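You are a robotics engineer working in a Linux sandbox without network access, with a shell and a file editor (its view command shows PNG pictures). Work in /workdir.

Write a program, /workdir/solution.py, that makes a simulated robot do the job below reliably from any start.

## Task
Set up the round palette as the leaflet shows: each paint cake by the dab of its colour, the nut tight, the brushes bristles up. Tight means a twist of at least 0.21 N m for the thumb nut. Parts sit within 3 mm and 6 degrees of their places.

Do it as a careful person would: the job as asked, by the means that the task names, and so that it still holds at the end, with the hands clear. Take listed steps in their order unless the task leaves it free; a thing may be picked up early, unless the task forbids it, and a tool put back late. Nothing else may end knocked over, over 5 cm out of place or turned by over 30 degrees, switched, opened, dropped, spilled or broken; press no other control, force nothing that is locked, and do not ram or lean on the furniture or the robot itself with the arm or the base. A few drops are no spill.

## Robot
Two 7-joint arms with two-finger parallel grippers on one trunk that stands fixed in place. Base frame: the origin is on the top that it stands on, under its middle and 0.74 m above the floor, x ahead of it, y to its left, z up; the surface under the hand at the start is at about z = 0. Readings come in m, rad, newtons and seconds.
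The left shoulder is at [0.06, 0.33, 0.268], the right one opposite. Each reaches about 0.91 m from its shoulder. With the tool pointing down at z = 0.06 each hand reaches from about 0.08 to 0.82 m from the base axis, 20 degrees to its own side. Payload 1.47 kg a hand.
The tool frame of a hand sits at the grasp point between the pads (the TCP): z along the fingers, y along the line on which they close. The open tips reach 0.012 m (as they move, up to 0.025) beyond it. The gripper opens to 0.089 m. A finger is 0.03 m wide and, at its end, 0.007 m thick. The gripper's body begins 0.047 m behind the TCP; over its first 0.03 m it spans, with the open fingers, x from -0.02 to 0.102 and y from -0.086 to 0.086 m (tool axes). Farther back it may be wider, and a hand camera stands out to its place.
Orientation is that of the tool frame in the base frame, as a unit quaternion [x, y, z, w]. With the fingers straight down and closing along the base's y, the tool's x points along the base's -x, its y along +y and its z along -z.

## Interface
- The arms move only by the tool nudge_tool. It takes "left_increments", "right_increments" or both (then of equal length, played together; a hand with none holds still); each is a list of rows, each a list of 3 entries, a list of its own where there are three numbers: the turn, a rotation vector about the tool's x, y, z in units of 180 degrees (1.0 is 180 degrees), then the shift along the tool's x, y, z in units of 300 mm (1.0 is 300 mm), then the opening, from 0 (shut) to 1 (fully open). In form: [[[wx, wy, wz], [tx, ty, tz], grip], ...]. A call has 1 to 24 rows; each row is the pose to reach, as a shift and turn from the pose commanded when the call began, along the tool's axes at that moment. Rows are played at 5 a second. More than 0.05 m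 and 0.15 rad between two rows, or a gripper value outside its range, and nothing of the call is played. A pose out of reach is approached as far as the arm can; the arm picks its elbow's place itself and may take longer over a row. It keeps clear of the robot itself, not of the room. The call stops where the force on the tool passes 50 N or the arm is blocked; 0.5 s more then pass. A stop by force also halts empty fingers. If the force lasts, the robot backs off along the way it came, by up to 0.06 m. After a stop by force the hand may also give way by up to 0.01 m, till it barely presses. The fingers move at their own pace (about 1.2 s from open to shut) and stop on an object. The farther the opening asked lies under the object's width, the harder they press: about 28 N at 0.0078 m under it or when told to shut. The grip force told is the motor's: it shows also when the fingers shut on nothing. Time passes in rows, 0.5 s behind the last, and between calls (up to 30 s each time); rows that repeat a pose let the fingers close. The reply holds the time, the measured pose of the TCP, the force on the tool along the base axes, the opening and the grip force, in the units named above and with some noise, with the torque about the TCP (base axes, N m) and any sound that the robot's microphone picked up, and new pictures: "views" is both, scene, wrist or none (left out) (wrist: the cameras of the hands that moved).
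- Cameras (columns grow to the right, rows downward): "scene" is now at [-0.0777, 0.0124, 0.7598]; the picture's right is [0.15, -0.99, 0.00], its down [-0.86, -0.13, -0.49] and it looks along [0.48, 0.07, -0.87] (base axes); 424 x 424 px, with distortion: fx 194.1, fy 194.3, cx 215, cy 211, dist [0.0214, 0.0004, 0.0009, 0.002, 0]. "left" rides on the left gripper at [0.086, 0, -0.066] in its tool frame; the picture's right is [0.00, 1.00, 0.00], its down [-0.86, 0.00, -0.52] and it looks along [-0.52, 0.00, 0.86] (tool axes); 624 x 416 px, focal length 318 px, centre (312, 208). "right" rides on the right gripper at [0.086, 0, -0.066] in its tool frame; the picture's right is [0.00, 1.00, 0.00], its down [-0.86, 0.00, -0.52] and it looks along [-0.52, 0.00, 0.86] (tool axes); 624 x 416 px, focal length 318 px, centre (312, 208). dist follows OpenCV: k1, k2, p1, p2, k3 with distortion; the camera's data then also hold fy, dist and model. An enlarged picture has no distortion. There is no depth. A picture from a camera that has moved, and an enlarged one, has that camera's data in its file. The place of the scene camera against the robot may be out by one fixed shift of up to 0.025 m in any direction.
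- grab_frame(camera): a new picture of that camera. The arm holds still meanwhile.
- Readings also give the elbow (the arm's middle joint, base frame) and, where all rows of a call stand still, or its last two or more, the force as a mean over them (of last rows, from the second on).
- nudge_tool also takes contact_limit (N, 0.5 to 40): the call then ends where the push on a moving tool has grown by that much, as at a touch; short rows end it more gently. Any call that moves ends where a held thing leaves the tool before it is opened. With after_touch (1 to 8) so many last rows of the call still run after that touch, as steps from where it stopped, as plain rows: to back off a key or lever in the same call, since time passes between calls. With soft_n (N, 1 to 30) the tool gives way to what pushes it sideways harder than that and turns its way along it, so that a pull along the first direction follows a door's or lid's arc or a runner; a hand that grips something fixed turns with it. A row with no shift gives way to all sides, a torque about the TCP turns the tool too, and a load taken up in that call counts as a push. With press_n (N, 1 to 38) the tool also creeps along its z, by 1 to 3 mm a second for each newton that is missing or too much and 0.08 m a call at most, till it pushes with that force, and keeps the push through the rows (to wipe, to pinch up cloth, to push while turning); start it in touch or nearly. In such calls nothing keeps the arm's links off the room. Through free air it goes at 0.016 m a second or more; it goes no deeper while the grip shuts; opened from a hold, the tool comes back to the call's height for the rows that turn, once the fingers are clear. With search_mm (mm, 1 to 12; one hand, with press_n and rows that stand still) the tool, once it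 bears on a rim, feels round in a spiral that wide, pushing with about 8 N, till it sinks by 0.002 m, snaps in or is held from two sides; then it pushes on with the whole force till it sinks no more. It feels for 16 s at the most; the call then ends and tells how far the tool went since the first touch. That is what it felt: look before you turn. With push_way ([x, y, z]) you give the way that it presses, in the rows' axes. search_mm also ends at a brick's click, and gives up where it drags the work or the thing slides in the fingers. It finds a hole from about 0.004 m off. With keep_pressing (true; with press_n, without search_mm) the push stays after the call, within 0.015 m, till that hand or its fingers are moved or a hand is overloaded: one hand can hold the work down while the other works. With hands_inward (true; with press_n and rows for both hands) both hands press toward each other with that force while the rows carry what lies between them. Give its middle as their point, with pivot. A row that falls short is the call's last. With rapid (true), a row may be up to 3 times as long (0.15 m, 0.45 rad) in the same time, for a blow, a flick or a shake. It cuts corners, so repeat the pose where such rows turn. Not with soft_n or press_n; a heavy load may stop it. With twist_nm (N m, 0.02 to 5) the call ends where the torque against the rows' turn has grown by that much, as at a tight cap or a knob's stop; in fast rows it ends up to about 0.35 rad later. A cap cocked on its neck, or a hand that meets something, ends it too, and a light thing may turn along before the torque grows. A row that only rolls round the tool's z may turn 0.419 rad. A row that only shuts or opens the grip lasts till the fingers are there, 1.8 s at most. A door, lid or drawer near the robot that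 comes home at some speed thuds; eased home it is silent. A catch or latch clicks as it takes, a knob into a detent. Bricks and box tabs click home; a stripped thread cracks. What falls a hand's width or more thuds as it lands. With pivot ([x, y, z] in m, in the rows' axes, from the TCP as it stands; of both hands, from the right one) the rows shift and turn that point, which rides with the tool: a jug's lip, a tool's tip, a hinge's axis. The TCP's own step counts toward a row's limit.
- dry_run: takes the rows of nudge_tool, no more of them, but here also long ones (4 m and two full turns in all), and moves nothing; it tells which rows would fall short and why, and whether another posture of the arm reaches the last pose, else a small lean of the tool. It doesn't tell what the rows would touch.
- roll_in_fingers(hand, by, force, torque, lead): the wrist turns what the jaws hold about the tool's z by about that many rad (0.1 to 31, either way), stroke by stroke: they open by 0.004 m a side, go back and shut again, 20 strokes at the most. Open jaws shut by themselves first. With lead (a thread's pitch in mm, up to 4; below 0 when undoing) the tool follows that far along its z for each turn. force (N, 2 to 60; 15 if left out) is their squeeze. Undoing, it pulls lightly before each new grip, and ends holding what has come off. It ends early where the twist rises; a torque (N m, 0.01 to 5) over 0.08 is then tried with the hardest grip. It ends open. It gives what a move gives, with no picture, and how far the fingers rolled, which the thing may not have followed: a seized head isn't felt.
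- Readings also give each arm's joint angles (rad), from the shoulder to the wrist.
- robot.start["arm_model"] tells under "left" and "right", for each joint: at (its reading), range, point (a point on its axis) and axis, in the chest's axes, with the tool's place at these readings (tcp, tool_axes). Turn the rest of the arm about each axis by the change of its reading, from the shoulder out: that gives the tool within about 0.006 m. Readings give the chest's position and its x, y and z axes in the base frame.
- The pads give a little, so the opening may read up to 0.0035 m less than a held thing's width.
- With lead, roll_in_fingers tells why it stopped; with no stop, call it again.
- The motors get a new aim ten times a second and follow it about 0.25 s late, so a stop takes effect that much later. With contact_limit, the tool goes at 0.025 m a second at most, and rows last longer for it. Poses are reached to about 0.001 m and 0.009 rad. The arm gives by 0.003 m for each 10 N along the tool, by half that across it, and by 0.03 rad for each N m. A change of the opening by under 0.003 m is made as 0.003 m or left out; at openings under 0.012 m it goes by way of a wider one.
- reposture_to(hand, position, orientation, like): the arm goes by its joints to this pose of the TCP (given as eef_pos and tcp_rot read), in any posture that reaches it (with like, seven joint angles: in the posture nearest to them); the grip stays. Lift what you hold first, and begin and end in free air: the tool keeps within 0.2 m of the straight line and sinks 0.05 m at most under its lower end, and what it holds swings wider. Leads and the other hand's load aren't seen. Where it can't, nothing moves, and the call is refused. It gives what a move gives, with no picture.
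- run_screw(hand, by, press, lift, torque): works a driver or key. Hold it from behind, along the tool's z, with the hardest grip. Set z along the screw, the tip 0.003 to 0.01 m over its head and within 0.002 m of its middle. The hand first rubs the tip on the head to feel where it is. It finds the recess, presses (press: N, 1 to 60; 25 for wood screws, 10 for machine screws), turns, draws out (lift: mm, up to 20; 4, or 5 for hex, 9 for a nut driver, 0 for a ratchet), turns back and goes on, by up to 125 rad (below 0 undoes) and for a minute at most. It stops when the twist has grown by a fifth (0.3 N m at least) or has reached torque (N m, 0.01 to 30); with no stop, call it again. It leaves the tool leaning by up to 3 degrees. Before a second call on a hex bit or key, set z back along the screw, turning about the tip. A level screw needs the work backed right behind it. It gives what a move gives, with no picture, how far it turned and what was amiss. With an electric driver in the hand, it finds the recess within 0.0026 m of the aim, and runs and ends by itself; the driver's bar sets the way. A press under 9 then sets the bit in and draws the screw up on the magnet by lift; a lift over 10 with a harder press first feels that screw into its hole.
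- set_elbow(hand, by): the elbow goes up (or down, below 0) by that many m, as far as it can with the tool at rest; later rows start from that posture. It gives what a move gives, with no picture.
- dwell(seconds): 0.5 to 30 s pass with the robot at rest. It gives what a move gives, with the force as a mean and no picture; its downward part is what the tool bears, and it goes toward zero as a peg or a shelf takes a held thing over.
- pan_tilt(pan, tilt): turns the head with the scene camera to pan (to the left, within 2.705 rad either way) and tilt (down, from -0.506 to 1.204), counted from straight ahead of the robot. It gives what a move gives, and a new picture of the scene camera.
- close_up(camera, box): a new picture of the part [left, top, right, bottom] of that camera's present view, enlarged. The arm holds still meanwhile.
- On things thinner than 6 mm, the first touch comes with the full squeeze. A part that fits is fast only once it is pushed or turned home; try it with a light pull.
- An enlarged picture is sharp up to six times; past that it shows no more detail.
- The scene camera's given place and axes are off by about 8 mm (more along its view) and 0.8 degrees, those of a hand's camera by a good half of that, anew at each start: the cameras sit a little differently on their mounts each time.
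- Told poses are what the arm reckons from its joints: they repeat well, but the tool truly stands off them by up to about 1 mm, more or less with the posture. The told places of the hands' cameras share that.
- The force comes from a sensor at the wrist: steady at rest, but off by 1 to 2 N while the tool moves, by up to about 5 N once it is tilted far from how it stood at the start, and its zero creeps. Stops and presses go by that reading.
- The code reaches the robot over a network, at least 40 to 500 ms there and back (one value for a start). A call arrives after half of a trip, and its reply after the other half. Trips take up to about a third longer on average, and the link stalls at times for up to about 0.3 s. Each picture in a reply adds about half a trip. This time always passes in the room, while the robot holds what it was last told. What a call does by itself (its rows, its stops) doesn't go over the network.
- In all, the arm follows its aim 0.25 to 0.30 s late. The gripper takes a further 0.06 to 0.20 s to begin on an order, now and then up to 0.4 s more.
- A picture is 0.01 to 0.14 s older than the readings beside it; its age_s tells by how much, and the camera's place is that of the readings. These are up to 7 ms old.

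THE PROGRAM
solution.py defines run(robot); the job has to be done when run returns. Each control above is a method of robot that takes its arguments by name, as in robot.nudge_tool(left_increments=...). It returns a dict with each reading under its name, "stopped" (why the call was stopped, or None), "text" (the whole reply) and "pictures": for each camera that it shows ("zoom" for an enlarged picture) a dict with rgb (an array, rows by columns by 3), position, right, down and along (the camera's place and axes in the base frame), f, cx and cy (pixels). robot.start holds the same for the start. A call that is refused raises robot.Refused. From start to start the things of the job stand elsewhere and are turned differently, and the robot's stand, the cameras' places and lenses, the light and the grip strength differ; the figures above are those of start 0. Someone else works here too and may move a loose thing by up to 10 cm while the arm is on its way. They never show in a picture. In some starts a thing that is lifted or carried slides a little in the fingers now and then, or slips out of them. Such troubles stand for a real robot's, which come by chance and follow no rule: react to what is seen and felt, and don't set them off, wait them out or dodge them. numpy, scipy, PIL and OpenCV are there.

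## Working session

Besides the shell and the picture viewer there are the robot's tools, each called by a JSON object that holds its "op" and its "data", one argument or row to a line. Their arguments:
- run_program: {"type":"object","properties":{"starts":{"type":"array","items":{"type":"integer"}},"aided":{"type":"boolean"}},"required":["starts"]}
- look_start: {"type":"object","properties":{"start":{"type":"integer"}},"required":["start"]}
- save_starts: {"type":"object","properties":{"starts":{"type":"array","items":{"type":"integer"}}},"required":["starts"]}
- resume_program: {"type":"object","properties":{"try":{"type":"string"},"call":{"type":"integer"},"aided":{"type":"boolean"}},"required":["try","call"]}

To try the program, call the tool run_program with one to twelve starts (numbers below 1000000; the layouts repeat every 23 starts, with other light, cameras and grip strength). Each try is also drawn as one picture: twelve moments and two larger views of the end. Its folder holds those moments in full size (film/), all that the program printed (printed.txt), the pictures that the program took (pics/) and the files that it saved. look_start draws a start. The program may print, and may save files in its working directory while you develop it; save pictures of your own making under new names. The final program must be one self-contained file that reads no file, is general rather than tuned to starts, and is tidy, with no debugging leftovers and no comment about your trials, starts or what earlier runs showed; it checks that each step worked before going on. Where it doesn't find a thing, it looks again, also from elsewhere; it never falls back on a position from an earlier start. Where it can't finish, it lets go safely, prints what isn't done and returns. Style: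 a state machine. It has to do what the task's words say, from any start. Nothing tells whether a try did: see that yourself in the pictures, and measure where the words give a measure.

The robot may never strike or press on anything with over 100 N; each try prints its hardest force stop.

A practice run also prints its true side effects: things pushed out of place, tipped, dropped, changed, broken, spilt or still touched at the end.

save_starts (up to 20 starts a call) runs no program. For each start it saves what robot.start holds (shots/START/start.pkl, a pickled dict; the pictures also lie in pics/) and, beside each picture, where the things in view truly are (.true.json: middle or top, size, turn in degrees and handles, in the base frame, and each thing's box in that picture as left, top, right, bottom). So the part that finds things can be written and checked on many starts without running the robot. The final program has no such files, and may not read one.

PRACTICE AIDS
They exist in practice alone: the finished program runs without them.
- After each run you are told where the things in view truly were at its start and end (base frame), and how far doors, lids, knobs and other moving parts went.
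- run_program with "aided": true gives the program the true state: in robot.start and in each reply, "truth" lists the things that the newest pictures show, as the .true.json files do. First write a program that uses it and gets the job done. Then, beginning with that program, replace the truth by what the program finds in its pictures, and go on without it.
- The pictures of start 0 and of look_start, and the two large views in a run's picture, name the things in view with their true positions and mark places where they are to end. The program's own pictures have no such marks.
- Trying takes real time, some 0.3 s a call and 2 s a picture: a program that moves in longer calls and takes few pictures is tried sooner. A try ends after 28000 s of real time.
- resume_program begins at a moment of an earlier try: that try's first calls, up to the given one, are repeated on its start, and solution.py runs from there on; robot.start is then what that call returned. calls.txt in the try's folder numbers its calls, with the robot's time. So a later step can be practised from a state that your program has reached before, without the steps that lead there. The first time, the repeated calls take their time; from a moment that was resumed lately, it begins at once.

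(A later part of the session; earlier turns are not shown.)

```bash
cd /workdir; cat src/p1_base.py src/p2_arm.py
```

```text
"""Sets up the round palette as its leaflet shows.

The hand cameras survey the table and are calibrated on the dish. A state machine then takes
the parts in the leaflet's order: it locates a part, grips it, measures how it sits in the
fingers and where the dish stands, inserts it by feel and checks by eye that it is seated.
Lengths are in m, angles in rad; poses are 4 x 4 matrices in the base frame.
"""
from contextlib import suppress
from copy import copy
from dataclasses import dataclass
from enum import Enum, auto
from functools import partial

import cv2
import numpy as np
from scipy import ndimage, stats
from scipy.optimize import least_squares, linear_sum_assignment
from scipy.sparse.csgraph import dijkstra
from scipy.spatial.transform import Rotation

# ---------------------------------------------------------------------------------------------
# The kit
# ---------------------------------------------------------------------------------------------


@dataclass(frozen=True)
class Grip:
    """A way to hold an upright part: the fingers close along its y."""
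    pitch: float        # of the fingers from straight down; above 0 the camera is on top
    depth: float        # how far the fingers' leading corner passes the part's axis
    level: float        # of the fingers' lowest corner, over the part's underside
    cost: float


@dataclass(frozen=True)
class Kind:
    """Shape of a part. Its frame sits at its middle, with z pointing up once it is in place."""
    name: str
    colours: tuple
    radius: float       # half the side, if it is square
    height: float
    drop: float         # from this far over its seat it slides home when it is let go
    grips: tuple
    rounding: float = 0.0       # radius of its rims
    boss: float = 0.0           # height of a narrower stub under it
    square: bool = False
    reversible: bool = True
    mirror: float = 0.0         # share of its outline that may vanish as it mirrors the mat

    @property
    def span(self):
        """From where to where along its z the part has its full width and its own colour."""
        foot = -self.height / 2
        return (foot, foot + BRUSH_HANDLE) if self is BRUSH else (foot + self.boss, -foot)


# The cakes in the order of the leaflet's steps 2 to 4.
CAKE_ORDER = ("pink", "red", "orange", "yellow", "green", "teal", "blue", "purple",
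              "black", "grey", "brown", "beige")
CAKE = Kind("paint cake", CAKE_ORDER, 0.0189, 0.019, 0.003, (
    Grip(0, 0.015, 0.008, 0), Grip(0.3, 0.021, 0.008, 0.6), Grip(-0.3, 0.021, 0.008, 1),
    Grip(0.6, 0.021, 0.008, 1.4), Grip(-0.6, 0.018, 0.008, 2), Grip(0.9, 0.016, 0.008, 2.5)),
    rounding=0.002)
PLATE = Kind("brush plate", ("wood",), 0.0275, 0.014, 0.006, (
    Grip(0.54, 0.012, 0.002, 0), Grip(0.72, 0.014, 0.002, 0.5), Grip(0.3, 0.018, 0.002, 0.5),
    Grip(0, 0.015, 0.002, 0.8), Grip(-0.5, 0.010, 0.002, 2)), square=True)
SLEEVE = Kind("spacer sleeve", ("steel",), 0.011, 0.050, 0.01, (
    Grip(0, 0.015, 0.026, 0), Grip(0.35, 0.019, 0.022, 0.6), Grip(-0.3, 0.019, 0.022, 1),
    Grip(0.8, 0.009, 0.012, 2), Grip(-0.8, 0.009, 0.012, 2.5), Grip(1.1, 0.009, 0.016, 2.5)),
    mirror=0.15)
NUT = Kind("thumb nut", ("brass",), 0.0135, 0.018, 0.004, (
    Grip(0, 0.015, 0.007, 0), Grip(0.4, 0.021, 0.004, 1), Grip(-0.4, 0.018, 0.004, 1.5),
    Grip(0.8, 0.0115, -0.004, 3), Grip(-0.8, 0.0115, -0.004, 3.5)), boss=0.004, reversible=False)
BRUSH = Kind("brush", ("lacquer",), 0.0056, 0.162, 0.009, (
    Grip(-0.75, 0.007, 0.103, 0), Grip(-1.0, 0.007, 0.104, 0.7), Grip(-1.2, 0.006, 0.107, 2),
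    Grip(-1.0, 0.0045, 0.092, 1.5), Grip(-1.2, 0.0045, 0.092, 2.5), Grip(1.35, 0.0045, 0.093, 4),
    Grip(1.4, 0.007, 0.115, 6)), reversible=False)
KINDS = (BRUSH, PLATE, SLEEVE, NUT, CAKE)

DISH_RADIUS, DISH_FLOOR = 0.136, 0.012
WELL_RING, WELL_RADIUS, WELL_RIM = 0.095, 0.023, 0.019
DAB_RING, DAB_LEVEL, DAB_HALF_AXES = 0.1255, 0.0127, (0.0073, 0.0116)
POST_HALF, POST_SHOULDER, POST_TOP = 0.005, 0.090, 0.100
CRUISE = POST_TOP + 0.015       # things are carried with their underside at this height
THREAD_START, THREAD_PITCH_MM = 0.0975, 1.25
TIGHTENING_NM = 0.30            # the task asks for 0.21 at least
SEAT_SHIFT, BRUSH_SEAT_SHIFT, SEAT_TURN = 0.0025, 0.005, np.radians(5.5)
PLATE_HOLES = 0.0187 * np.array([(1, 1, 0), (1, -1, 0), (-1, 1, 0), (-1, -1, 0)])
PLATE_HOLE_RADIUS, PLATE_SQUARE_HALF = 0.0066, 0.0055
SLEEVE_BORE = 0.0072
NUT_BORE, NUT_BOSS_RADIUS, NUT_MEAN_RADIUS = 0.004, 0.008, 0.013
BRUSH_TAPER, BRUSH_HANDLE, BRUSH_FERRULE = 0.012, 0.105, 0.133    # from the handle's end
BRUSH_END_RADIUS = 0.003
BRUSH_ON_REST, REST_SPAN, REST_HALF_WIDTH, REST_TOP = 0.018, (0.043, 0.111), 0.02, 0.02
LEAFLET_WIDTH, LEAFLET_HEIGHT, LEAFLET_LEAN, LEAFLET_DEPTH = 0.42, 0.27, np.radians(30), 0.2
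CLUTTER_HEIGHT = 0.035

# The dabs, anticlockwise from the dish's x axis, along which the post's sides run.
DAB_ORDER = ("yellow", "black", "grey", "brown", "beige", "green", "teal", "blue", "purple",
             "pink", "red", "orange")
COLOURS = {"pink": (222, 116, 164), "red": (186, 57, 55), "orange": (222, 115, 51),
           "yellow": (234, 205, 46), "green": (71, 151, 69), "teal": (51, 155, 164),
           "blue": (58, 84, 175), "purple": (108, 70, 161), "black": (60, 60, 61),
           "grey": (138, 144, 149), "brown": (108, 73, 56), "beige": (192, 162, 104),
           "white": (230, 231, 224), "wood": (205, 140, 80), "brass": (180, 150, 70),
           "glint": (255, 255, 200), "gold": (200, 155, 50), "lacquer": (170, 55, 45),
           "steel": (140, 142, 144), "bore": (40, 44, 52), "mat": (112, 130, 152)}
SHEENS = {"brass": ("gold", "glint"), "steel": ("bore",)}       # how else a metal may look

# ---------------------------------------------------------------------------------------------
# Geometry
# ---------------------------------------------------------------------------------------------

UP = np.array([0.0, 0.0, 1.0])


class Setback(Exception):
    """A step could not be carried out; the state machine tries it afresh."""


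class NoWay(Setback):
    """A move could not be planned or was refused; nothing has moved."""


def frame(position=(0, 0, 0), turn=(0, 0, 0)):
    """Pose(s) from position(s) and rotation vector(s)."""
    position, turn = np.broadcast_arrays(np.asarray(position, float), np.asarray(turn, float))
    pose = np.tile(np.eye(4), position.shape[:-1] + (1, 1))
    matrices = Rotation.from_rotvec(turn.reshape(-1, 3).copy()).as_matrix()
    pose[..., :3, :3] = matrices.reshape(position.shape + (3,))
    pose[..., :3, 3] = position
    return pose


OVERTURNED = frame(turn=(np.pi, 0, 0))


def yawed(angles):
    return frame(turn=np.multiply.outer(angles, UP))


def moved(pose, shift):
    """The pose(s) shifted along the base axes."""
    return frame(shift) @ pose


def inverse(pose):
    return np.linalg.inv(pose)


def apply(pose, points):
    """Points (n, 3) carried by pose(s) (..., 4, 4)."""
    return points @ np.swapaxes(pose[..., :3, :3], -1, -2) + pose[..., None, :3, 3]


def turn_of(pose):
    return Rotation.from_matrix(pose[..., :3, :3]).as_rotvec()


def norm(vectors):
    return np.sqrt(np.einsum("...i,...i", vectors, vectors))


def unit(vectors):
    return vectors / np.maximum(norm(vectors), 1e-12)[..., None]


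def round_trip(count):
    return np.arange(count) * 2 * np.pi / count


def heading(angles):
    return np.stack([np.cos(angles), np.sin(angles), np.zeros_like(angles)], -1)


SPOKES = heading(round_trip(len(DAB_ORDER)))      # toward the wells and dabs, in the dish's frame


def bearing_of(pose):
    """The direction in which the pose's z points, seen from above."""
    return np.arctan2(pose[1, 2], pose[0, 2])


def between(start, end, shares):
    """Poses on the straight way from start to end."""
    shares = np.asarray(shares, float)[:, None]
    step = inverse(start) @ end
    return start @ frame(shares * step[:3, 3], shares * turn_of(step))


def aligned(pose, axis):
    """The pose turned about its origin, the shortest way, until its z lies along axis."""
    cross = np.cross(pose[:3, 2], axis)
    angle = np.arctan2(norm(cross), pose[:3, 2] @ axis)
    about = unit(cross) if norm(cross) > 1e-9 else pose[:3, 0]
    result = frame(turn=about * angle) @ pose
    result[:3, 3] = pose[:3, 3]
    return result


def levelled(pose, level):
    """The pose set upright at that height."""
    return moved(aligned(pose, UP), (level - pose[2, 3]) * UP)


def lean(pose):
    """Angle between the pose's z and the vertical."""
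    return np.arccos(np.clip(pose[..., 2, 2], -1, 1))


@dataclass(eq=False)
class Solid:
    """A cylinder about its pose's z, or a box where two half widths are given."""
    pose: np.ndarray
    half_width: object
    half_height: float

    def distance(self, points):
        local = np.abs((points - self.pose[:3, 3]) @ self.pose[:3, :3])
        if np.ndim(self.half_width):
            excess = local - [*self.half_width, self.half_height]
        else:
            excess = np.stack([norm(local[..., :2]) - self.half_width,
                               local[..., 2] - self.half_height], -1)
        return norm(np.maximum(excess, 0)) + np.minimum(excess.max(-1), 0)

    @property
    def reach(self):
        return np.hypot(np.linalg.norm(self.half_width), self.half_height)


def solid_of(kind, pose, margin=0.0):
    radius = kind.radius + margin
    return Solid(pose, (radius, radius) if kind.square else radius, kind.height / 2 + margin)


def nearest(solids, points, within=0.15):
    """Distance from each point to the nearest solid; solids farther off are skipped."""
    flat = points.reshape(-1, 3)
    result = np.full(len(flat), within)
    for solid in solids:
        near = norm(flat - solid.pose[:3, 3]) < solid.reach + within
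        if near.any():
            result[near] = np.minimum(result[near], solid.distance(flat[near]))
    return result.reshape(points.shape[:-1])


@dataclass(eq=False)
class Part:
    """One part of the kit, and what is known of it."""
    kind: Kind
    colour: str
    pose: np.ndarray = None     # where it was seen last
    merit: float = 0.0          # how sure that sighting was
    rest: Solid = None          # the rest that a brush lies on
    seat: np.ndarray = None     # its place in the dish's frame, once it is in
    upset: bool = False         # whether it may lie any way up, on anything
    attempts: int = 0

    def __str__(self):
        return f"{self.colour} {self.kind.name}" if self.kind is CAKE else self.kind.name

    def lose(self):
        """Notes that only a close look can tell where the part is."""
        self.merit, self.upset, self.seat = 0.0, True, None


@dataclass(eq=False)
class Slot:
    """Where a part belongs."""
    kind: Kind
    colour: str
    pose: np.ndarray            # in the dish's frame
    mouth: float                # how far over its seat the part first meets the well, post or hole
    screwed: bool = False       # whether the part of the step before is screwed down to it
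    part: Part = None           # what fills it

    def __str__(self):
        return str(Part(self.kind, self.colour))

    @property
    def rise(self):
        """How far over its seat the part arrives: clear of the post and of the brushes."""
        if self.kind is BRUSH:
            return BRUSH.height + 0.03
        return max(self.mouth + 0.03, CRUISE - self.pose[2, 3] + self.kind.height / 2)

    def is_for(self, part):
        return part.kind is self.kind and part.colour == self.colour

    def holds(self, pose):
        """Whether a part at that pose in the dish's frame sits in this slot."""
        error = inverse(self.pose) @ matched(self.kind, pose, self.pose)
        shift = np.hypot(norm(error[:2, 3]), max(error[2, 3], 0))
        return (shift < (BRUSH_SEAT_SHIFT if self.kind is BRUSH else SEAT_SHIFT)
                and norm(turn_of(error)) < SEAT_TURN)


def leaflet_slots():
    """The places of all parts, in the order of the leaflet's steps."""
    def slot(kind, colour, foot, mouth, spot=(0, 0, 0), screwed=False):
        return Slot(kind, colour, frame(spot + (foot + kind.height / 2) * UP), mouth - foot, screwed)

    wells = dict(zip(DAB_ORDER, SPOKES * WELL_RING))
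    lower_plate = DISH_FLOOR + PLATE.height
    return [*[slot(CAKE, colour, DISH_FLOOR, WELL_RIM, wells[colour]) for colour in CAKE_ORDER],
            slot(PLATE, "wood", DISH_FLOOR, POST_TOP),
            slot(SLEEVE, "steel", lower_plate, POST_TOP),
            slot(PLATE, "wood", lower_plate + SLEEVE.height, POST_TOP),
            slot(NUT, "brass", THREAD_START, POST_TOP),
            slot(NUT, "brass", POST_SHOULDER, POST_TOP, screwed=True),
            *[slot(BRUSH, "lacquer", DISH_FLOOR, POST_SHOULDER, hole) for hole in PLATE_HOLES]]


def matched(kind, pose, like):
    """Of the poses in which a part looks as it does at pose, the one that is nearest to like."""
    if kind.reversible and pose[:3, 2] @ like[:3, 2] < 0:
        pose = pose @ OVERTURNED
    turn = inverse(pose) @ like
    spin = np.arctan2(turn[1, 0] - turn[0, 1], turn[0, 0] + turn[1, 1])
    return pose @ yawed(np.round(spin / (np.pi / 2)) * np.pi / 2 if kind.square else spin)


def balls_of(kind, pose):
    """Balls (x, y, z, radius) that fill a part."""
    size = min(kind.radius, kind.height / 2, 0.007)
    spread, top = kind.radius - size, kind.height / 2 - size
    ring = heading(round_trip(8)) * spread
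    if kind.square:
        ring[1::2] *= np.sqrt(2)
    ring = np.vstack([ring, np.zeros(3)]) if spread > 0 else np.zeros((1, 3))
    levels = np.linspace(-top, top, int(np.ceil(top / size)) + 1)
    centres = apply(pose, np.concatenate([ring + level * UP for level in levels]))
    return np.c_[centres, np.full(len(centres), size)]


def skin_of(kind, count=50):
    """Spots spread over a part's body, and their normals times the areas that they stand for."""
    low, high = kind.span
    shares = (np.arange(count)[:, None] + 0.5) / count
    outward = heading(np.arange(count) * np.pi * (3 - np.sqrt(5)))
    rim = outward / np.abs(outward).max(1, keepdims=True) if kind.square else outward
    wall, face = rim * kind.radius + (low + shares * (high - low)) * UP, rim * kind.radius * np.sqrt(shares)
    normals = [2 * (high - low) * (np.trunc(rim) if kind.square else rim),
               *(np.tile(side * kind.radius * UP, (count, 1)) for side in (-1, 1))]
    return np.vstack([wall, face + low * UP, face + high * UP]), np.vstack(normals) * np.pi * kind.radius / count


def ball_gap(first, second):
    """Least gap between two sets of balls (..., n, 4) and (..., m, 4)."""
    centres, others = first[..., :3], second[..., :3]
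    squares = (norm(centres)[..., :, None] ** 2 + norm(others)[..., None, :] ** 2
               - 2 * centres @ np.swapaxes(others, -1, -2))
    gaps = np.sqrt(np.maximum(squares, 0)) - first[..., :, None, 3] - second[..., None, :, 3]
    return gaps.min((-1, -2))


def carried(pose, balls):
    """Balls (n, 4) carried by pose(s)."""
    centres = apply(pose, balls[:, :3])
    return np.concatenate([centres, np.broadcast_to(balls[:, 3:], centres.shape[:-1] + (1,))], -1)


# ---------------------------------------------------------------------------------------------
# The robot
# ---------------------------------------------------------------------------------------------

FULL_OPENING = 0.0888
FINGER_HALF_WIDTH = 0.015
FINGERS_DOWN = OVERTURNED
CAMERA_MOUNT = frame((0.0863, 0, -0.0664), (0, -0.5435, 0)) @ yawed(np.pi / 2)
GRIPPER_BODY = np.array([(0, y, -0.068, 0.023) for y in (-0.03, -0.01, 0.01, 0.03)]
                        + [(0, y, -0.1, 0.032) for y in (-0.02, 0.02)]
                        + [(0, 0, -0.135, 0.046), (0, 0, -0.17, 0.048), (0, 0, -0.21, 0.042), (0, 0, -0.25, 0.042)]
                        + [(-0.046, 0, -0.092, 0.02), (-0.046, 0, -0.115, 0.02)]
                        + [(0.094, 0, -0.08, 0.021), (0.072, 0, -0.103, 0.009), (0.055, 0, -0.115, 0.009)])
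COLUMN = np.array([(0, 0, -0.01, 0.066), (0, 0, 0.04, 0.052), (0, 0, 0.09, 0.05), (0, 0, 0.14, 0.05),
                   (0, 0, 0.19, 0.055), (-0.06, 0, 0.03, 0.033)])
MAST = np.array([(0, 0, 0.02, 0.03), (0, 0, 0.06, 0.025), (0, 0, 0.1, 0.022), (-0.04, 0, 0.12, 0.025)]
                + [(-0.14 * (z - 0.12), 0, z, 0.022) for z in np.arange(0.14, 0.72, 0.03)]
                + [(-0.08, 0, 0.76, 0.08)])


def fingertip(opening):
    """How far the tips reach beyond the TCP; the fingers swing on parallel links."""
    return np.sqrt(0.055 ** 2 - (opening / 2 - 0.0089) ** 2) - 0.030


def finger_balls(opening):
    """The fingers and their links, as balls in the tool frame."""
    tip, half = fingertip(opening), opening / 2
    joint = np.array([0, half + 0.010, tip - 0.045, 0.013])
    knuckle = np.array([0, 0.045 + 0.355 * opening, -0.04 - 0.4 * opening, 0.012])
    one = np.array([(x, half + 0.0035, tip - z, 0.0035)
                    for x in np.linspace(-0.0125, 0.0125, 5) for z in (0.003, 0.011)]
                   + [(x, half + 0.007, tip - z, 0.0075) for x in (-0.008, 0.008) for z in (0.022, 0.034)]
                   + [joint, (joint + knuckle) / 2, knuckle])
    return np.vstack([one, one * [1, -1, 1, 1]])


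def hand_balls(opening):
    return np.vstack([finger_balls(opening), GRIPPER_BODY])


class Link:
    """The line to the robot; it keeps the newest readings."""

    def __init__(self, robot):
        self.robot = robot
        self.readings = dict(robot.start)

    def call(self, control, **arguments):
        try:
            reply = getattr(self.robot, control)(**arguments)
        except self.robot.Refused as refusal:
            raise NoWay(f"{control} was refused: {refusal}") from refusal
        self.readings.update(reply)
        return reply


class Arm:
    """Kinematics and moves of one arm, and what its hand holds."""

    def __init__(self, link, side):
        self.link, self.side = link, side
        model = link.readings["arm_model"][side]
        chest = np.array(link.readings["chest position"])
        self.zero = np.array(model["at"])
        self.low, self.high = np.array(model["range"]).T
        self.points = np.array(model["point"]) + chest
        self.axes = unit(np.array(model["axis"]))
        self.flange = frame(np.array(model["tcp"]) + chest,
                            Rotation.from_matrix(np.array(model["tool_axes"]).T).as_rotvec())
        self.shoulder = self.points[1]
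        self.outward = np.sign(self.shoulder[1])
        self.column = COLUMN + [*self.shoulder[:2], 0, 0]
        self.aim = self.pose                # the pose last commanded
        self.grip = self.opening            # the opening last commanded
        self.mount_shifts = []              # of the camera's told place from CAMERA_MOUNT
        self.camera_error = np.eye(4)       # of the camera's true pose from the told one
        self.mat_tint = None                # the mat's tint as that camera sees it
        self.load = None                    # the part in the fingers
        self.hold = None                    # its pose in the tool frame
        self.at_rest = self.keep_out()      # where the arm stands while the other one works

    def reading(self, name):
        return self.link.readings[f"{self.side}_{name}"]

    @property
    def pose(self):
        return frame(self.reading("eef_pos"), Rotation.from_quat(self.reading("tcp_rot")).as_rotvec())

    @property
    def joints(self):
        return np.array(self.reading("joint angles"))

    @property
    def opening(self):
        return self.reading("width")

    def forward(self, postures):
        """Tool poses, and points on and directions of the joint axes, for postures (n, 7)."""
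        turns = frame(turn=(postures - self.zero)[..., None] * self.axes)
        turns[..., :3, 3] = self.points - np.einsum("njab,jb->nja", turns[..., :3, :3], self.points)
        chain = turns.copy()
        for joint in range(1, 7):
            chain[:, joint] = chain[:, joint - 1] @ turns[:, joint]
        axes = np.einsum("njab,jb->nja", chain[..., :3, :3], self.axes)
        points = np.einsum("njab,jb->nja", chain[..., :3, :3], self.points) + chain[..., :3, 3]
        return chain[:, -1] @ self.flange, points, axes

    def solve(self, poses, seeds, steps=12):
        """Postures near the seeds that reach the poses, and which of them do."""
        postures = np.array(seeds, float)
        for _ in range(steps):
            tools, points, axes = self.forward(postures)
            error = np.c_[poses[:, :3, 3] - tools[:, :3, 3],
                          0.3 * turn_of(poses[:, :3, :3] @ np.swapaxes(tools[:, :3, :3], 1, 2))]
            columns = np.concatenate([np.cross(axes, tools[:, None, :3, 3] - points), 0.3 * axes], -1)
            free = np.ones_like(postures)
            for _ in range(2):
                usable = columns * free[..., None]
                gram = np.swapaxes(usable, 1, 2) @ usable + 2e-4 * np.eye(6)
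                change = (usable @ np.linalg.solve(gram, error[..., None]))[..., 0]
                free *= ~(((postures <= self.low + 0.06) & (change < 0))
                          | ((postures >= self.high - 0.06) & (change > 0)))
            change /= np.maximum(np.abs(change).max(1, keepdims=True) / 0.5, 1)
            postures = np.clip(postures + change, self.low + 0.06, self.high - 0.06)
        return postures, norm(error) < 0.002

    def postures_for(self, poses):
        """Elbow-up postures for the poses: (indices of the poses, postures)."""
        swings = np.array([(0, 0), (0.9, 0), (-0.9, 0), (0, 1.6), (0, -1.6), (0, 2.8), (0, -2.8)])
        index = np.repeat(np.arange(len(poses)), len(swings))
        elbow, wrist = np.tile(swings, (len(poses), 1)).T
        toward = poses[index, :3, 3] - 0.2 * poses[index, :3, 2] - self.shoulder
        bearing = np.arctan2(toward[:, 1], toward[:, 0]) * self.axes[0, 2]
        seeds = np.tile([0, -0.1, 0, 2.1, 0, 1.0, 0], (len(index), 1))
        seeds[:, 0], seeds[:, 2], seeds[:, 4] = bearing - 0.8 * elbow, elbow, wrist
        tools, _, axes = self.forward(seeds)
        across, wanted = tools[:, :3, 0], poses[index, :3, 0]
        seeds[:, 6] = np.arctan2(np.sum(np.cross(across, wanted) * axes[:, 6], 1), np.sum(across * wanted, 1))
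        postures, reached = self.solve(poses[index], np.clip(seeds, self.low + 0.1, self.high - 0.1), 25)
        return index[reached], postures[reached]

    def strain(self, postures):
        """How awkward the postures are: twisted, stretched or near a joint's stop."""
        room = np.minimum(postures - self.low, self.high - postures)
        return (0.5 * postures[:, 2] ** 2 + 0.12 * postures[:, 4] ** 2
                + 6 * (np.maximum(0.35 - room, 0) ** 2).sum(1)
                + 3 * np.maximum(0.7 - postures[:, 3], 0))

    def shape(self, postures):
        """Tool poses, and the upper arm and the forearm as balls."""
        tools, points, axes = self.forward(postures)
        shoulder, bend, elbow, wrist = (points[:, joint] for joint in (1, 2, 3, 4))
        along = axes[:, 4] * np.sum((wrist - elbow) * axes[:, 4], 1, keepdims=True)

        def balls(*entries):
            return np.stack([np.c_[centre, np.full(len(centre), radius)] for centre, radius in entries], 1)

        upper = balls(*[(shoulder + share * (bend - shoulder) + side * axes[:, 1], 0.05)
                        for share in (0, 0.25) for side in (-0.045, 0.045)],
                      *[(shoulder + share * (bend - shoulder), 0.055) for share in (0.5, 0.75)],
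                      *[(elbow + side * axes[:, 3], 0.05) for side in (-0.045, 0.045)])
        lower = balls(*[(wrist - share * along, 0.05) for share in (0.8, 0.6, 0.4, 0.2)],
                      *[(wrist + side * axes[:, 5], 0.042) for side in (-0.025, 0.025)])
        return tools, upper, lower

    def balls(self):
        """The whole arm as it stands."""
        _, upper, lower = self.shape(self.joints[None])
        return np.vstack([self.column, upper[0], lower[0], carried(self.pose, hand_balls(self.opening))])

    def keep_out(self):
        """The room that the robot keeps free round this arm; more round the links that move."""
        balls = np.vstack([self.balls(), carried(self.pose, self.burden())])
        balls[len(self.column):, 3] += 0.015
        return balls

    def burden(self):
        """The hand and what it holds, as balls in the tool frame."""
        balls = hand_balls(self.opening)
        return np.vstack([balls, balls_of(self.load.kind, self.hold)]) if self.load else balls

    def lowest(self):
        """Height of the lowest point of the hand and of what it holds."""
        balls = carried(self.pose, self.burden())
        return (balls[:, 2] - balls[:, 3]).min()

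    def is_gripping(self):
        """Whether something keeps the fingers from the opening that they were told."""
        return self.opening > self.grip + 0.0025

    def _play(self, poses, **options):
        steps = inverse(self.aim) @ poses
        grip = float(np.clip(self.grip / FULL_OPENING, 0, 1))
        rows = [[(turn_of(step) / np.pi).tolist(), (step[:3, 3] / 0.3).tolist(), grip] for step in steps]
        reply = self.link.call("nudge_tool", **{f"{self.side}_increments": rows}, **options)
        return reply["stopped"] or next((f"{key}: {reply[key]}" for key in reply if "out of reach" in key), None)

    def _resync(self):
        if norm(self.pose[:3, 3] - self.aim[:3, 3]) > 0.003 or norm(turn_of(inverse(self.aim) @ self.pose)) > 0.03:
            self.aim = self.pose

    def glide(self, goal, stride=0.035, **options):
        """Moves the tool straight to goal. Returns why it was stopped, if it was."""
        start = self.aim
        way = goal[:3, 3] - start[:3, 3]
        count = int(np.ceil(max(norm(way) / stride, norm(turn_of(inverse(start) @ goal)) / 0.12, 1)))
        poses = between(start, goal, np.arange(1, count + 1) / count)
        stopped = None
        for first in range(0, count, 24):
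            stopped = self._play(poses[first:first + 24], **options)
            self.aim = poses[first:first + 24][-1]
            if stopped:
                share = (self.pose[:3, 3] - start[:3, 3]) @ way / max(way @ way, 1e-9)
                self.aim = between(start, goal, [share])[0]
                break
        self._resync()
        return stopped

    def rise(self, height, **options):
        return self.glide(moved(self.aim, height * UP), **options)

    def set_opening(self, opening):
        self.grip = opening
        self._play(self.aim[None])

    def press_down(self, force, **options):
        self._play(np.stack([self.aim] * 2), press_n=force, push_way=(-self.aim[2, :3]).tolist(), **options)
        self.aim = self.pose

    def swing(self, goal, posture):
        """Goes by the joints to goal, in that posture. Returns why it was stopped, if it was."""
        reply = self.link.call("reposture_to", hand=self.side, position=goal[:3, 3].tolist(),
                               orientation=Rotation.from_matrix(goal[:3, :3]).as_quat().tolist(),
                               like=posture.tolist())
        self.aim = goal
        self._resync()
        return reply["stopped"]

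    def roll(self, angle, **options):
        """Screws on what is between the jaws. Returns the reply."""
        reply = self.link.call("roll_in_fingers", hand=self.side, by=angle, **options)
        self.aim, self.grip = self.pose, self.opening
        return reply
```

```bash
cd /workdir; cat src/p3_room.py
```

```text
# ---------------------------------------------------------------------------------------------
# The room and the ways through it
# ---------------------------------------------------------------------------------------------

HOVER_MARGIN, OWN_MARGIN = 0.03, 0.028      # least gaps at rest: to the room and to the robot
TRAVEL_MARGIN, TRAVEL_FLOOR = 0.05, POST_TOP + 0.003
FUNNEL = 0.06               # the margin's growth with each rad that a way leads from a tight end
LOADED_SWING = 1.2          # the most that a joint turns at one go while the hand is loaded
UNSURVEYED = (Solid(frame((0.4, 0, 0)), (1.2, 1.5), LEAFLET_HEIGHT - 0.01),
              Solid(frame((1.14, 0, 0)), (0.5, 1.5), 1.5))


@dataclass
class Descent:
    """A way down to one of several poses."""
    cost: float
    index: int
    top: np.ndarray         # the pose that it starts from
    posture: np.ndarray


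class Room:
    """What the arms have to keep clear of, and how they get about."""

    def __init__(self, arms):
        self.arms = arms
        self.fixtures = list(UNSURVEYED)
        self.clutter = []
        self.mat = None         # the mat's outline
        self.dish = None
        self.parts = []
        self.shunned = []

    def other(self, arm):
        return next(other for other in self.arms if other is not arm)

    def place_dish(self, pose):
        self.dish = pose
        for part in self.parts:
            if part.seat is not None:
                part.pose = pose @ part.seat

    def note(self, part, sighting):
        """Takes down where a loose part was seen, or with None that it was missed."""
        part.merit = sighting.merit if sighting else 0.0
        if sighting:
            part.pose = sighting.pose
            if part.kind is BRUSH and not part.upset:
                part.rest = rest_under(part.pose)
            self.clutter = [solid for solid in self.clutter if solid.distance(part.pose[:3, 3]) > 0]

    def loose(self):
        """The parts that are neither in place nor in a hand."""
        return [part for part in self.parts
                if part.seat is None and all(part is not arm.load for arm in self.arms)]

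    def mat_margin(self, point):
        """How far the point lies within the mat's outline."""
        return cv2.pointPolygonTest(self.mat, point[:2].tolist(), True)

    def is_on_mat(self, point, margin=0.0):
        """Whether the point lies over the mat, and beside the dish and the fixtures."""
        return (self.mat_margin(point) > margin
                and norm(point[:2] - self.dish[:2, 3]) > DISH_RADIUS + margin
                and nearest(self.fixtures, point) > margin)

    def free_spots(self, arm, without):
        """A few places on the mat, in the arm's easy reach, that are far from everything."""
        grid = np.meshgrid(np.arange(0.2, 0.56, 0.03), np.arange(-0.1, 0.6, 0.03) * arm.outward, [0])
        points = np.array([point for point in np.stack(grid, -1).reshape(-1, 3) if self.is_on_mat(point, 0.04)])
        gaps = nearest(self.solids(without), points, 0.1)
        return points[np.argsort(0.15 * norm(points - (0.36, 0.25 * arm.outward, 0)) - gaps)[:9:3]]

    def uprights(self, without=None):
        """Everything that stands out from the table and from the dish's floor."""
        held = [arm.load for arm in self.arms]
        solids = [solid_of(part.kind, part.pose) for part in self.parts
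                  if part.merit and part is not without and part not in held]
        return solids + ([] if self.dish is None else [self.post()]) + self.clutter + self.fixtures

    def look_alikes(self, colour):
        """The known things that may show that colour."""
        parts = [part for part in self.parts if part.merit and
                 (colour_gap(COLOURS[part.colour], colour) < 0.5 or part.kind is BRUSH and colour != "lacquer")]
        return [self.post(), *self.fixtures, *(solid_of(part.kind, part.pose, 0.002) for part in parts)]

    def solids(self, without=None):
        solids = self.uprights(without) + [part.rest for part in self.parts if part.rest]
        return solids if self.dish is None else [*solids, Solid(self.dish, DISH_RADIUS, DISH_FLOOR), *self.wells()]

    def post(self):
        return Solid(self.dish, POST_HALF * 1.4, POST_TOP)

    def wells(self):
        return [Solid(well, WELL_RADIUS, WELL_RIM) for well in self.dish @ frame(SPOKES * WELL_RING)]

    def clearance(self, balls, without=None):
        """Least gap between each set of balls (..., n, 4) and the table with all on it."""
        gaps = np.minimum(nearest(self.solids(without), balls[..., :3], 0.12), balls[..., 2])
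        return (gaps - balls[..., 3]).min(-1)

    def freedom(self, arm, postures, burden, without=None):
        """For each posture: the least gap to the room, and that to the robot itself.

        The robot guards itself as though its fingers were wide open.
        """
        tools, upper, lower = arm.shape(postures)
        hand = carried(tools, np.vstack([burden, finger_balls(FULL_OPENING)]))
        outer = np.concatenate([hand, lower], 1)
        other = self.other(arm)
        guarded = np.vstack([MAST, other.keep_out() if other.load else other.at_rest])
        whole = np.concatenate([outer, upper], 1)
        return (self.clearance(np.concatenate([hand[:, :len(burden)], lower, upper[:, 4:]], 1), without),
                np.minimum.reduce([ball_gap(whole, guarded), ball_gap(outer, arm.column),
                                   ball_gap(outer, upper[:, :4]), ball_gap(hand, upper)]))

    def shun(self, arm, pose):
        """Notes a tool pose that has led to trouble; the like of it is chosen less readily."""
        self.shunned.append((arm, pose))

    def dislike(self, arm, poses, gap, own_gap):
        """The cost of tool poses: for tight quarters, reaching across, leaning jaws and past trouble."""
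        costs = 40 * np.maximum(0.02 - gap, 0) + 60 * np.maximum(0.055 - own_gap, 0)
        costs += 2 * np.maximum(-arm.outward * poses[:, 1, 3], 0) + 3 * np.abs(poses[:, 2, 1])
        for pose in (pose for whose, pose in self.shunned if whose is arm):
            steps = inverse(pose) @ poses
            costs += 3 * np.exp(-(norm(steps[:, :3, 3]) / 0.04) ** 2 - (norm(turn_of(steps)) / 0.4) ** 2)
        return costs

    def stances(self, arm, poses, burden, margin, without=None):
        """The ways to put the tool at the poses: (indices of the poses, postures, costs)."""
        roomy = np.flatnonzero(self.clearance(carried(poses, burden), without) > margin)
        if not len(roomy):
            return roomy, np.zeros((0, 7)), np.zeros(0)
        index, postures = arm.postures_for(poses[roomy])
        if not len(index):
            return index, postures, np.zeros(0)
        gap, own_gap = self.freedom(arm, postures, burden, without)
        costs = arm.strain(postures) + self.dislike(arm, poses[roomy[index]], gap, own_gap)
        good = (gap > margin) & (own_gap > OWN_MARGIN)
        return roomy[index[good]], postures[good], costs[good]

    def finger_room(self, poses, opening, part):
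        """The gap beside the fingers as they come down to the poses; below 0 if they hit."""
        fingers = finger_balls(opening)
        lowest, *higher = (self.clearance(carried(moved(poses, rise * UP), fingers), part)
                           for rise in (0, 0.005, 0.02, 0.04))
        return np.where(lowest > -0.001, np.min(higher, 0), -1)

    def descents(self, arm, poses, rise, opening, part):
        """The ways to bring the hand down to the poses from rise above them, cheapest first."""
        gaps = self.finger_room(poses, opening, part) if len(poses) else np.zeros(0)
        roomy = np.flatnonzero(gaps > 0.002)
        if not len(roomy):
            return []
        body = np.vstack([finger_balls(opening).reshape(2, -1, 4)[:, -3:].reshape(-1, 4), GRIPPER_BODY])
        index, postures, costs = self.stances(arm, poses[roomy], body, 0.003, part)
        if not len(index):
            return []
        index = roomy[index]
        tops = moved(poses[index], rise * UP)
        postures, reached = arm.solve(tops, postures)
        gap, own_gap = self.freedom(arm, postures, body)
        costs += 0.5 * arm.strain(postures) + self.dislike(arm, tops, gap, own_gap)
        costs += 500 * np.maximum(0.0055 - gaps[index], 0)
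        return [Descent(costs[way], index[way], tops[way], postures[way]) for way in np.argsort(costs)
                if reached[way] and gap[way] > 0.003 and own_gap[way] > OWN_MARGIN]

    def route(self, arm, goal):
        """Postures that lead from where the arm stands to goal, clear of everything."""
        burden = arm.burden()

        def lowest(postures):
            return (apply(arm.forward(postures)[0], burden[:, :3])[..., 2] - burden[:, 3]).min(1)

        ends = np.stack([arm.joints, goal])
        gap, own_gap = self.freedom(arm, ends, burden)
        own_margin = min(0.045, own_gap.min() - 0.003)
        floor = min(TRAVEL_FLOOR, lowest(ends).min() - 0.003)

        def is_clear(postures):
            gaps, own_gaps = self.freedom(arm, postures, burden)
            funnels = gap - 0.003 + FUNNEL * np.abs(postures[:, None] - ends).max(-1)
            margins = funnels.min(1, initial=TRAVEL_MARGIN)
            return (gaps > margins) & (own_gaps > own_margin) & (lowest(postures) > floor)

        def is_open(start, end):
            way = np.linspace(start, end, 3 + int(np.abs(end - start)[:6].sum() / 0.06 + abs(end - start)[6] / 0.2))
            places = arm.forward(way)[0][:, :3, 3]
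            stray = norm(places - np.linspace(places[0], places[-1], len(way))).max()
            sag = min(places[0, 2], places[-1, 2]) - places[:, 2].min()
            return stray < 0.15 and sag < 0.035 and is_clear(way).all()

        if is_open(*ends):
            return ends[1:]
        line = np.linspace(*ends, 5)
        tools = arm.forward(line)[0]
        tools[:, :3, 3] = np.linspace(*tools[[0, -1], :3, 3], len(line))
        outward = unit((tools[:, :3, 3] - arm.shoulder) * [1, 1, 0])
        detours = np.concatenate([moved(tools, rise * UP + push * outward)
                                  for rise in (0, 0.05, 0.11, 0.2, 0.3) for push in (0, 0.1, -0.1)])
        vias, reached = arm.solve(detours, np.tile(line, (len(detours) // len(line), 1)), 20)
        nodes = np.vstack([ends, vias[reached & is_clear(vias)]])
        steps = nodes[:, None] - nodes
        lengths = 0.8 + np.abs(steps).max(-1) + 0.5 * norm(steps)
        checked = set()
        for _ in range(150):
            distances, before = dijkstra(lengths, indices=0, return_predecessors=True)
            if np.isinf(distances[1]):
                break
            path = [1]
            while path[0] != 0:
                path.insert(0, before[path[0]])
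            for leg in zip(path, path[1:]):
                if leg not in checked and not is_open(*nodes[list(leg)]):
                    lengths[leg] = np.inf
                    break
                checked.add(leg)
            else:
                return nodes[path[1:]]
        raise NoWay(f"the {arm.side} arm has no clear way")

    def travel(self, arm, pose, posture):
        """Takes the tool to pose, with the arm in that posture."""
        corners = [arm.joints, *self.route(arm, posture)]
        stride = LOADED_SWING if arm.load else np.inf
        route = np.vstack([np.linspace(start, end, 2 + int(np.abs(end - start).max() / stride))[1:]
                           for start, end in zip(corners, corners[1:])])
        for goal, via in zip([*arm.forward(route)[0][:-1], pose], route):
            stopped = arm.swing(goal, via)
            if stopped:
                raise Setback(f"the {arm.side} arm was stopped on its way: {stopped}")

    def travel_by_any(self, arm, ways):
        """Takes the arm to the top of the first of the descents that it can get to."""
        tried = []
        for way in ways:
            if way.index not in tried and len(tried) < 6:
                try:
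                    self.travel(arm, way.top, way.posture)
                    return way
                except NoWay:
                    tried.append(way.index)
                    self.shun(arm, way.top)
        raise NoWay(f"the {arm.side} arm cannot get to where it is wanted")

    def travel_to_any(self, arm, poses, costs):
        """Takes the tool to the handiest of the poses."""
        index, postures, strains = self.stances(arm, poses, arm.burden(), HOVER_MARGIN)
        totals = costs[index] + strains + 0.4 * np.abs(postures - arm.joints).max(1, initial=0)
        self.travel_by_any(arm, [Descent(totals[way], index[way], poses[index[way]], postures[way])
                                 for way in np.argsort(totals)])

    def park(self, arm):
        """Takes the arm up and aside, out of the way of the other one."""
        spot = arm.shoulder * [1, 1, 0] + (0.17, 0.33 * arm.outward, 0.37)
        if norm(arm.pose[:3, 3] - spot) > 0.02:
            self.travel_to_any(arm, moved(yawed(round_trip(6)) @ FINGERS_DOWN, spot), np.zeros(6))
        arm.at_rest = arm.keep_out()

    def make_way_for(self, arm):
        """Parks the other arm, unless that one holds something."""
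        if not self.other(arm).load:
            self.park(self.other(arm))
```

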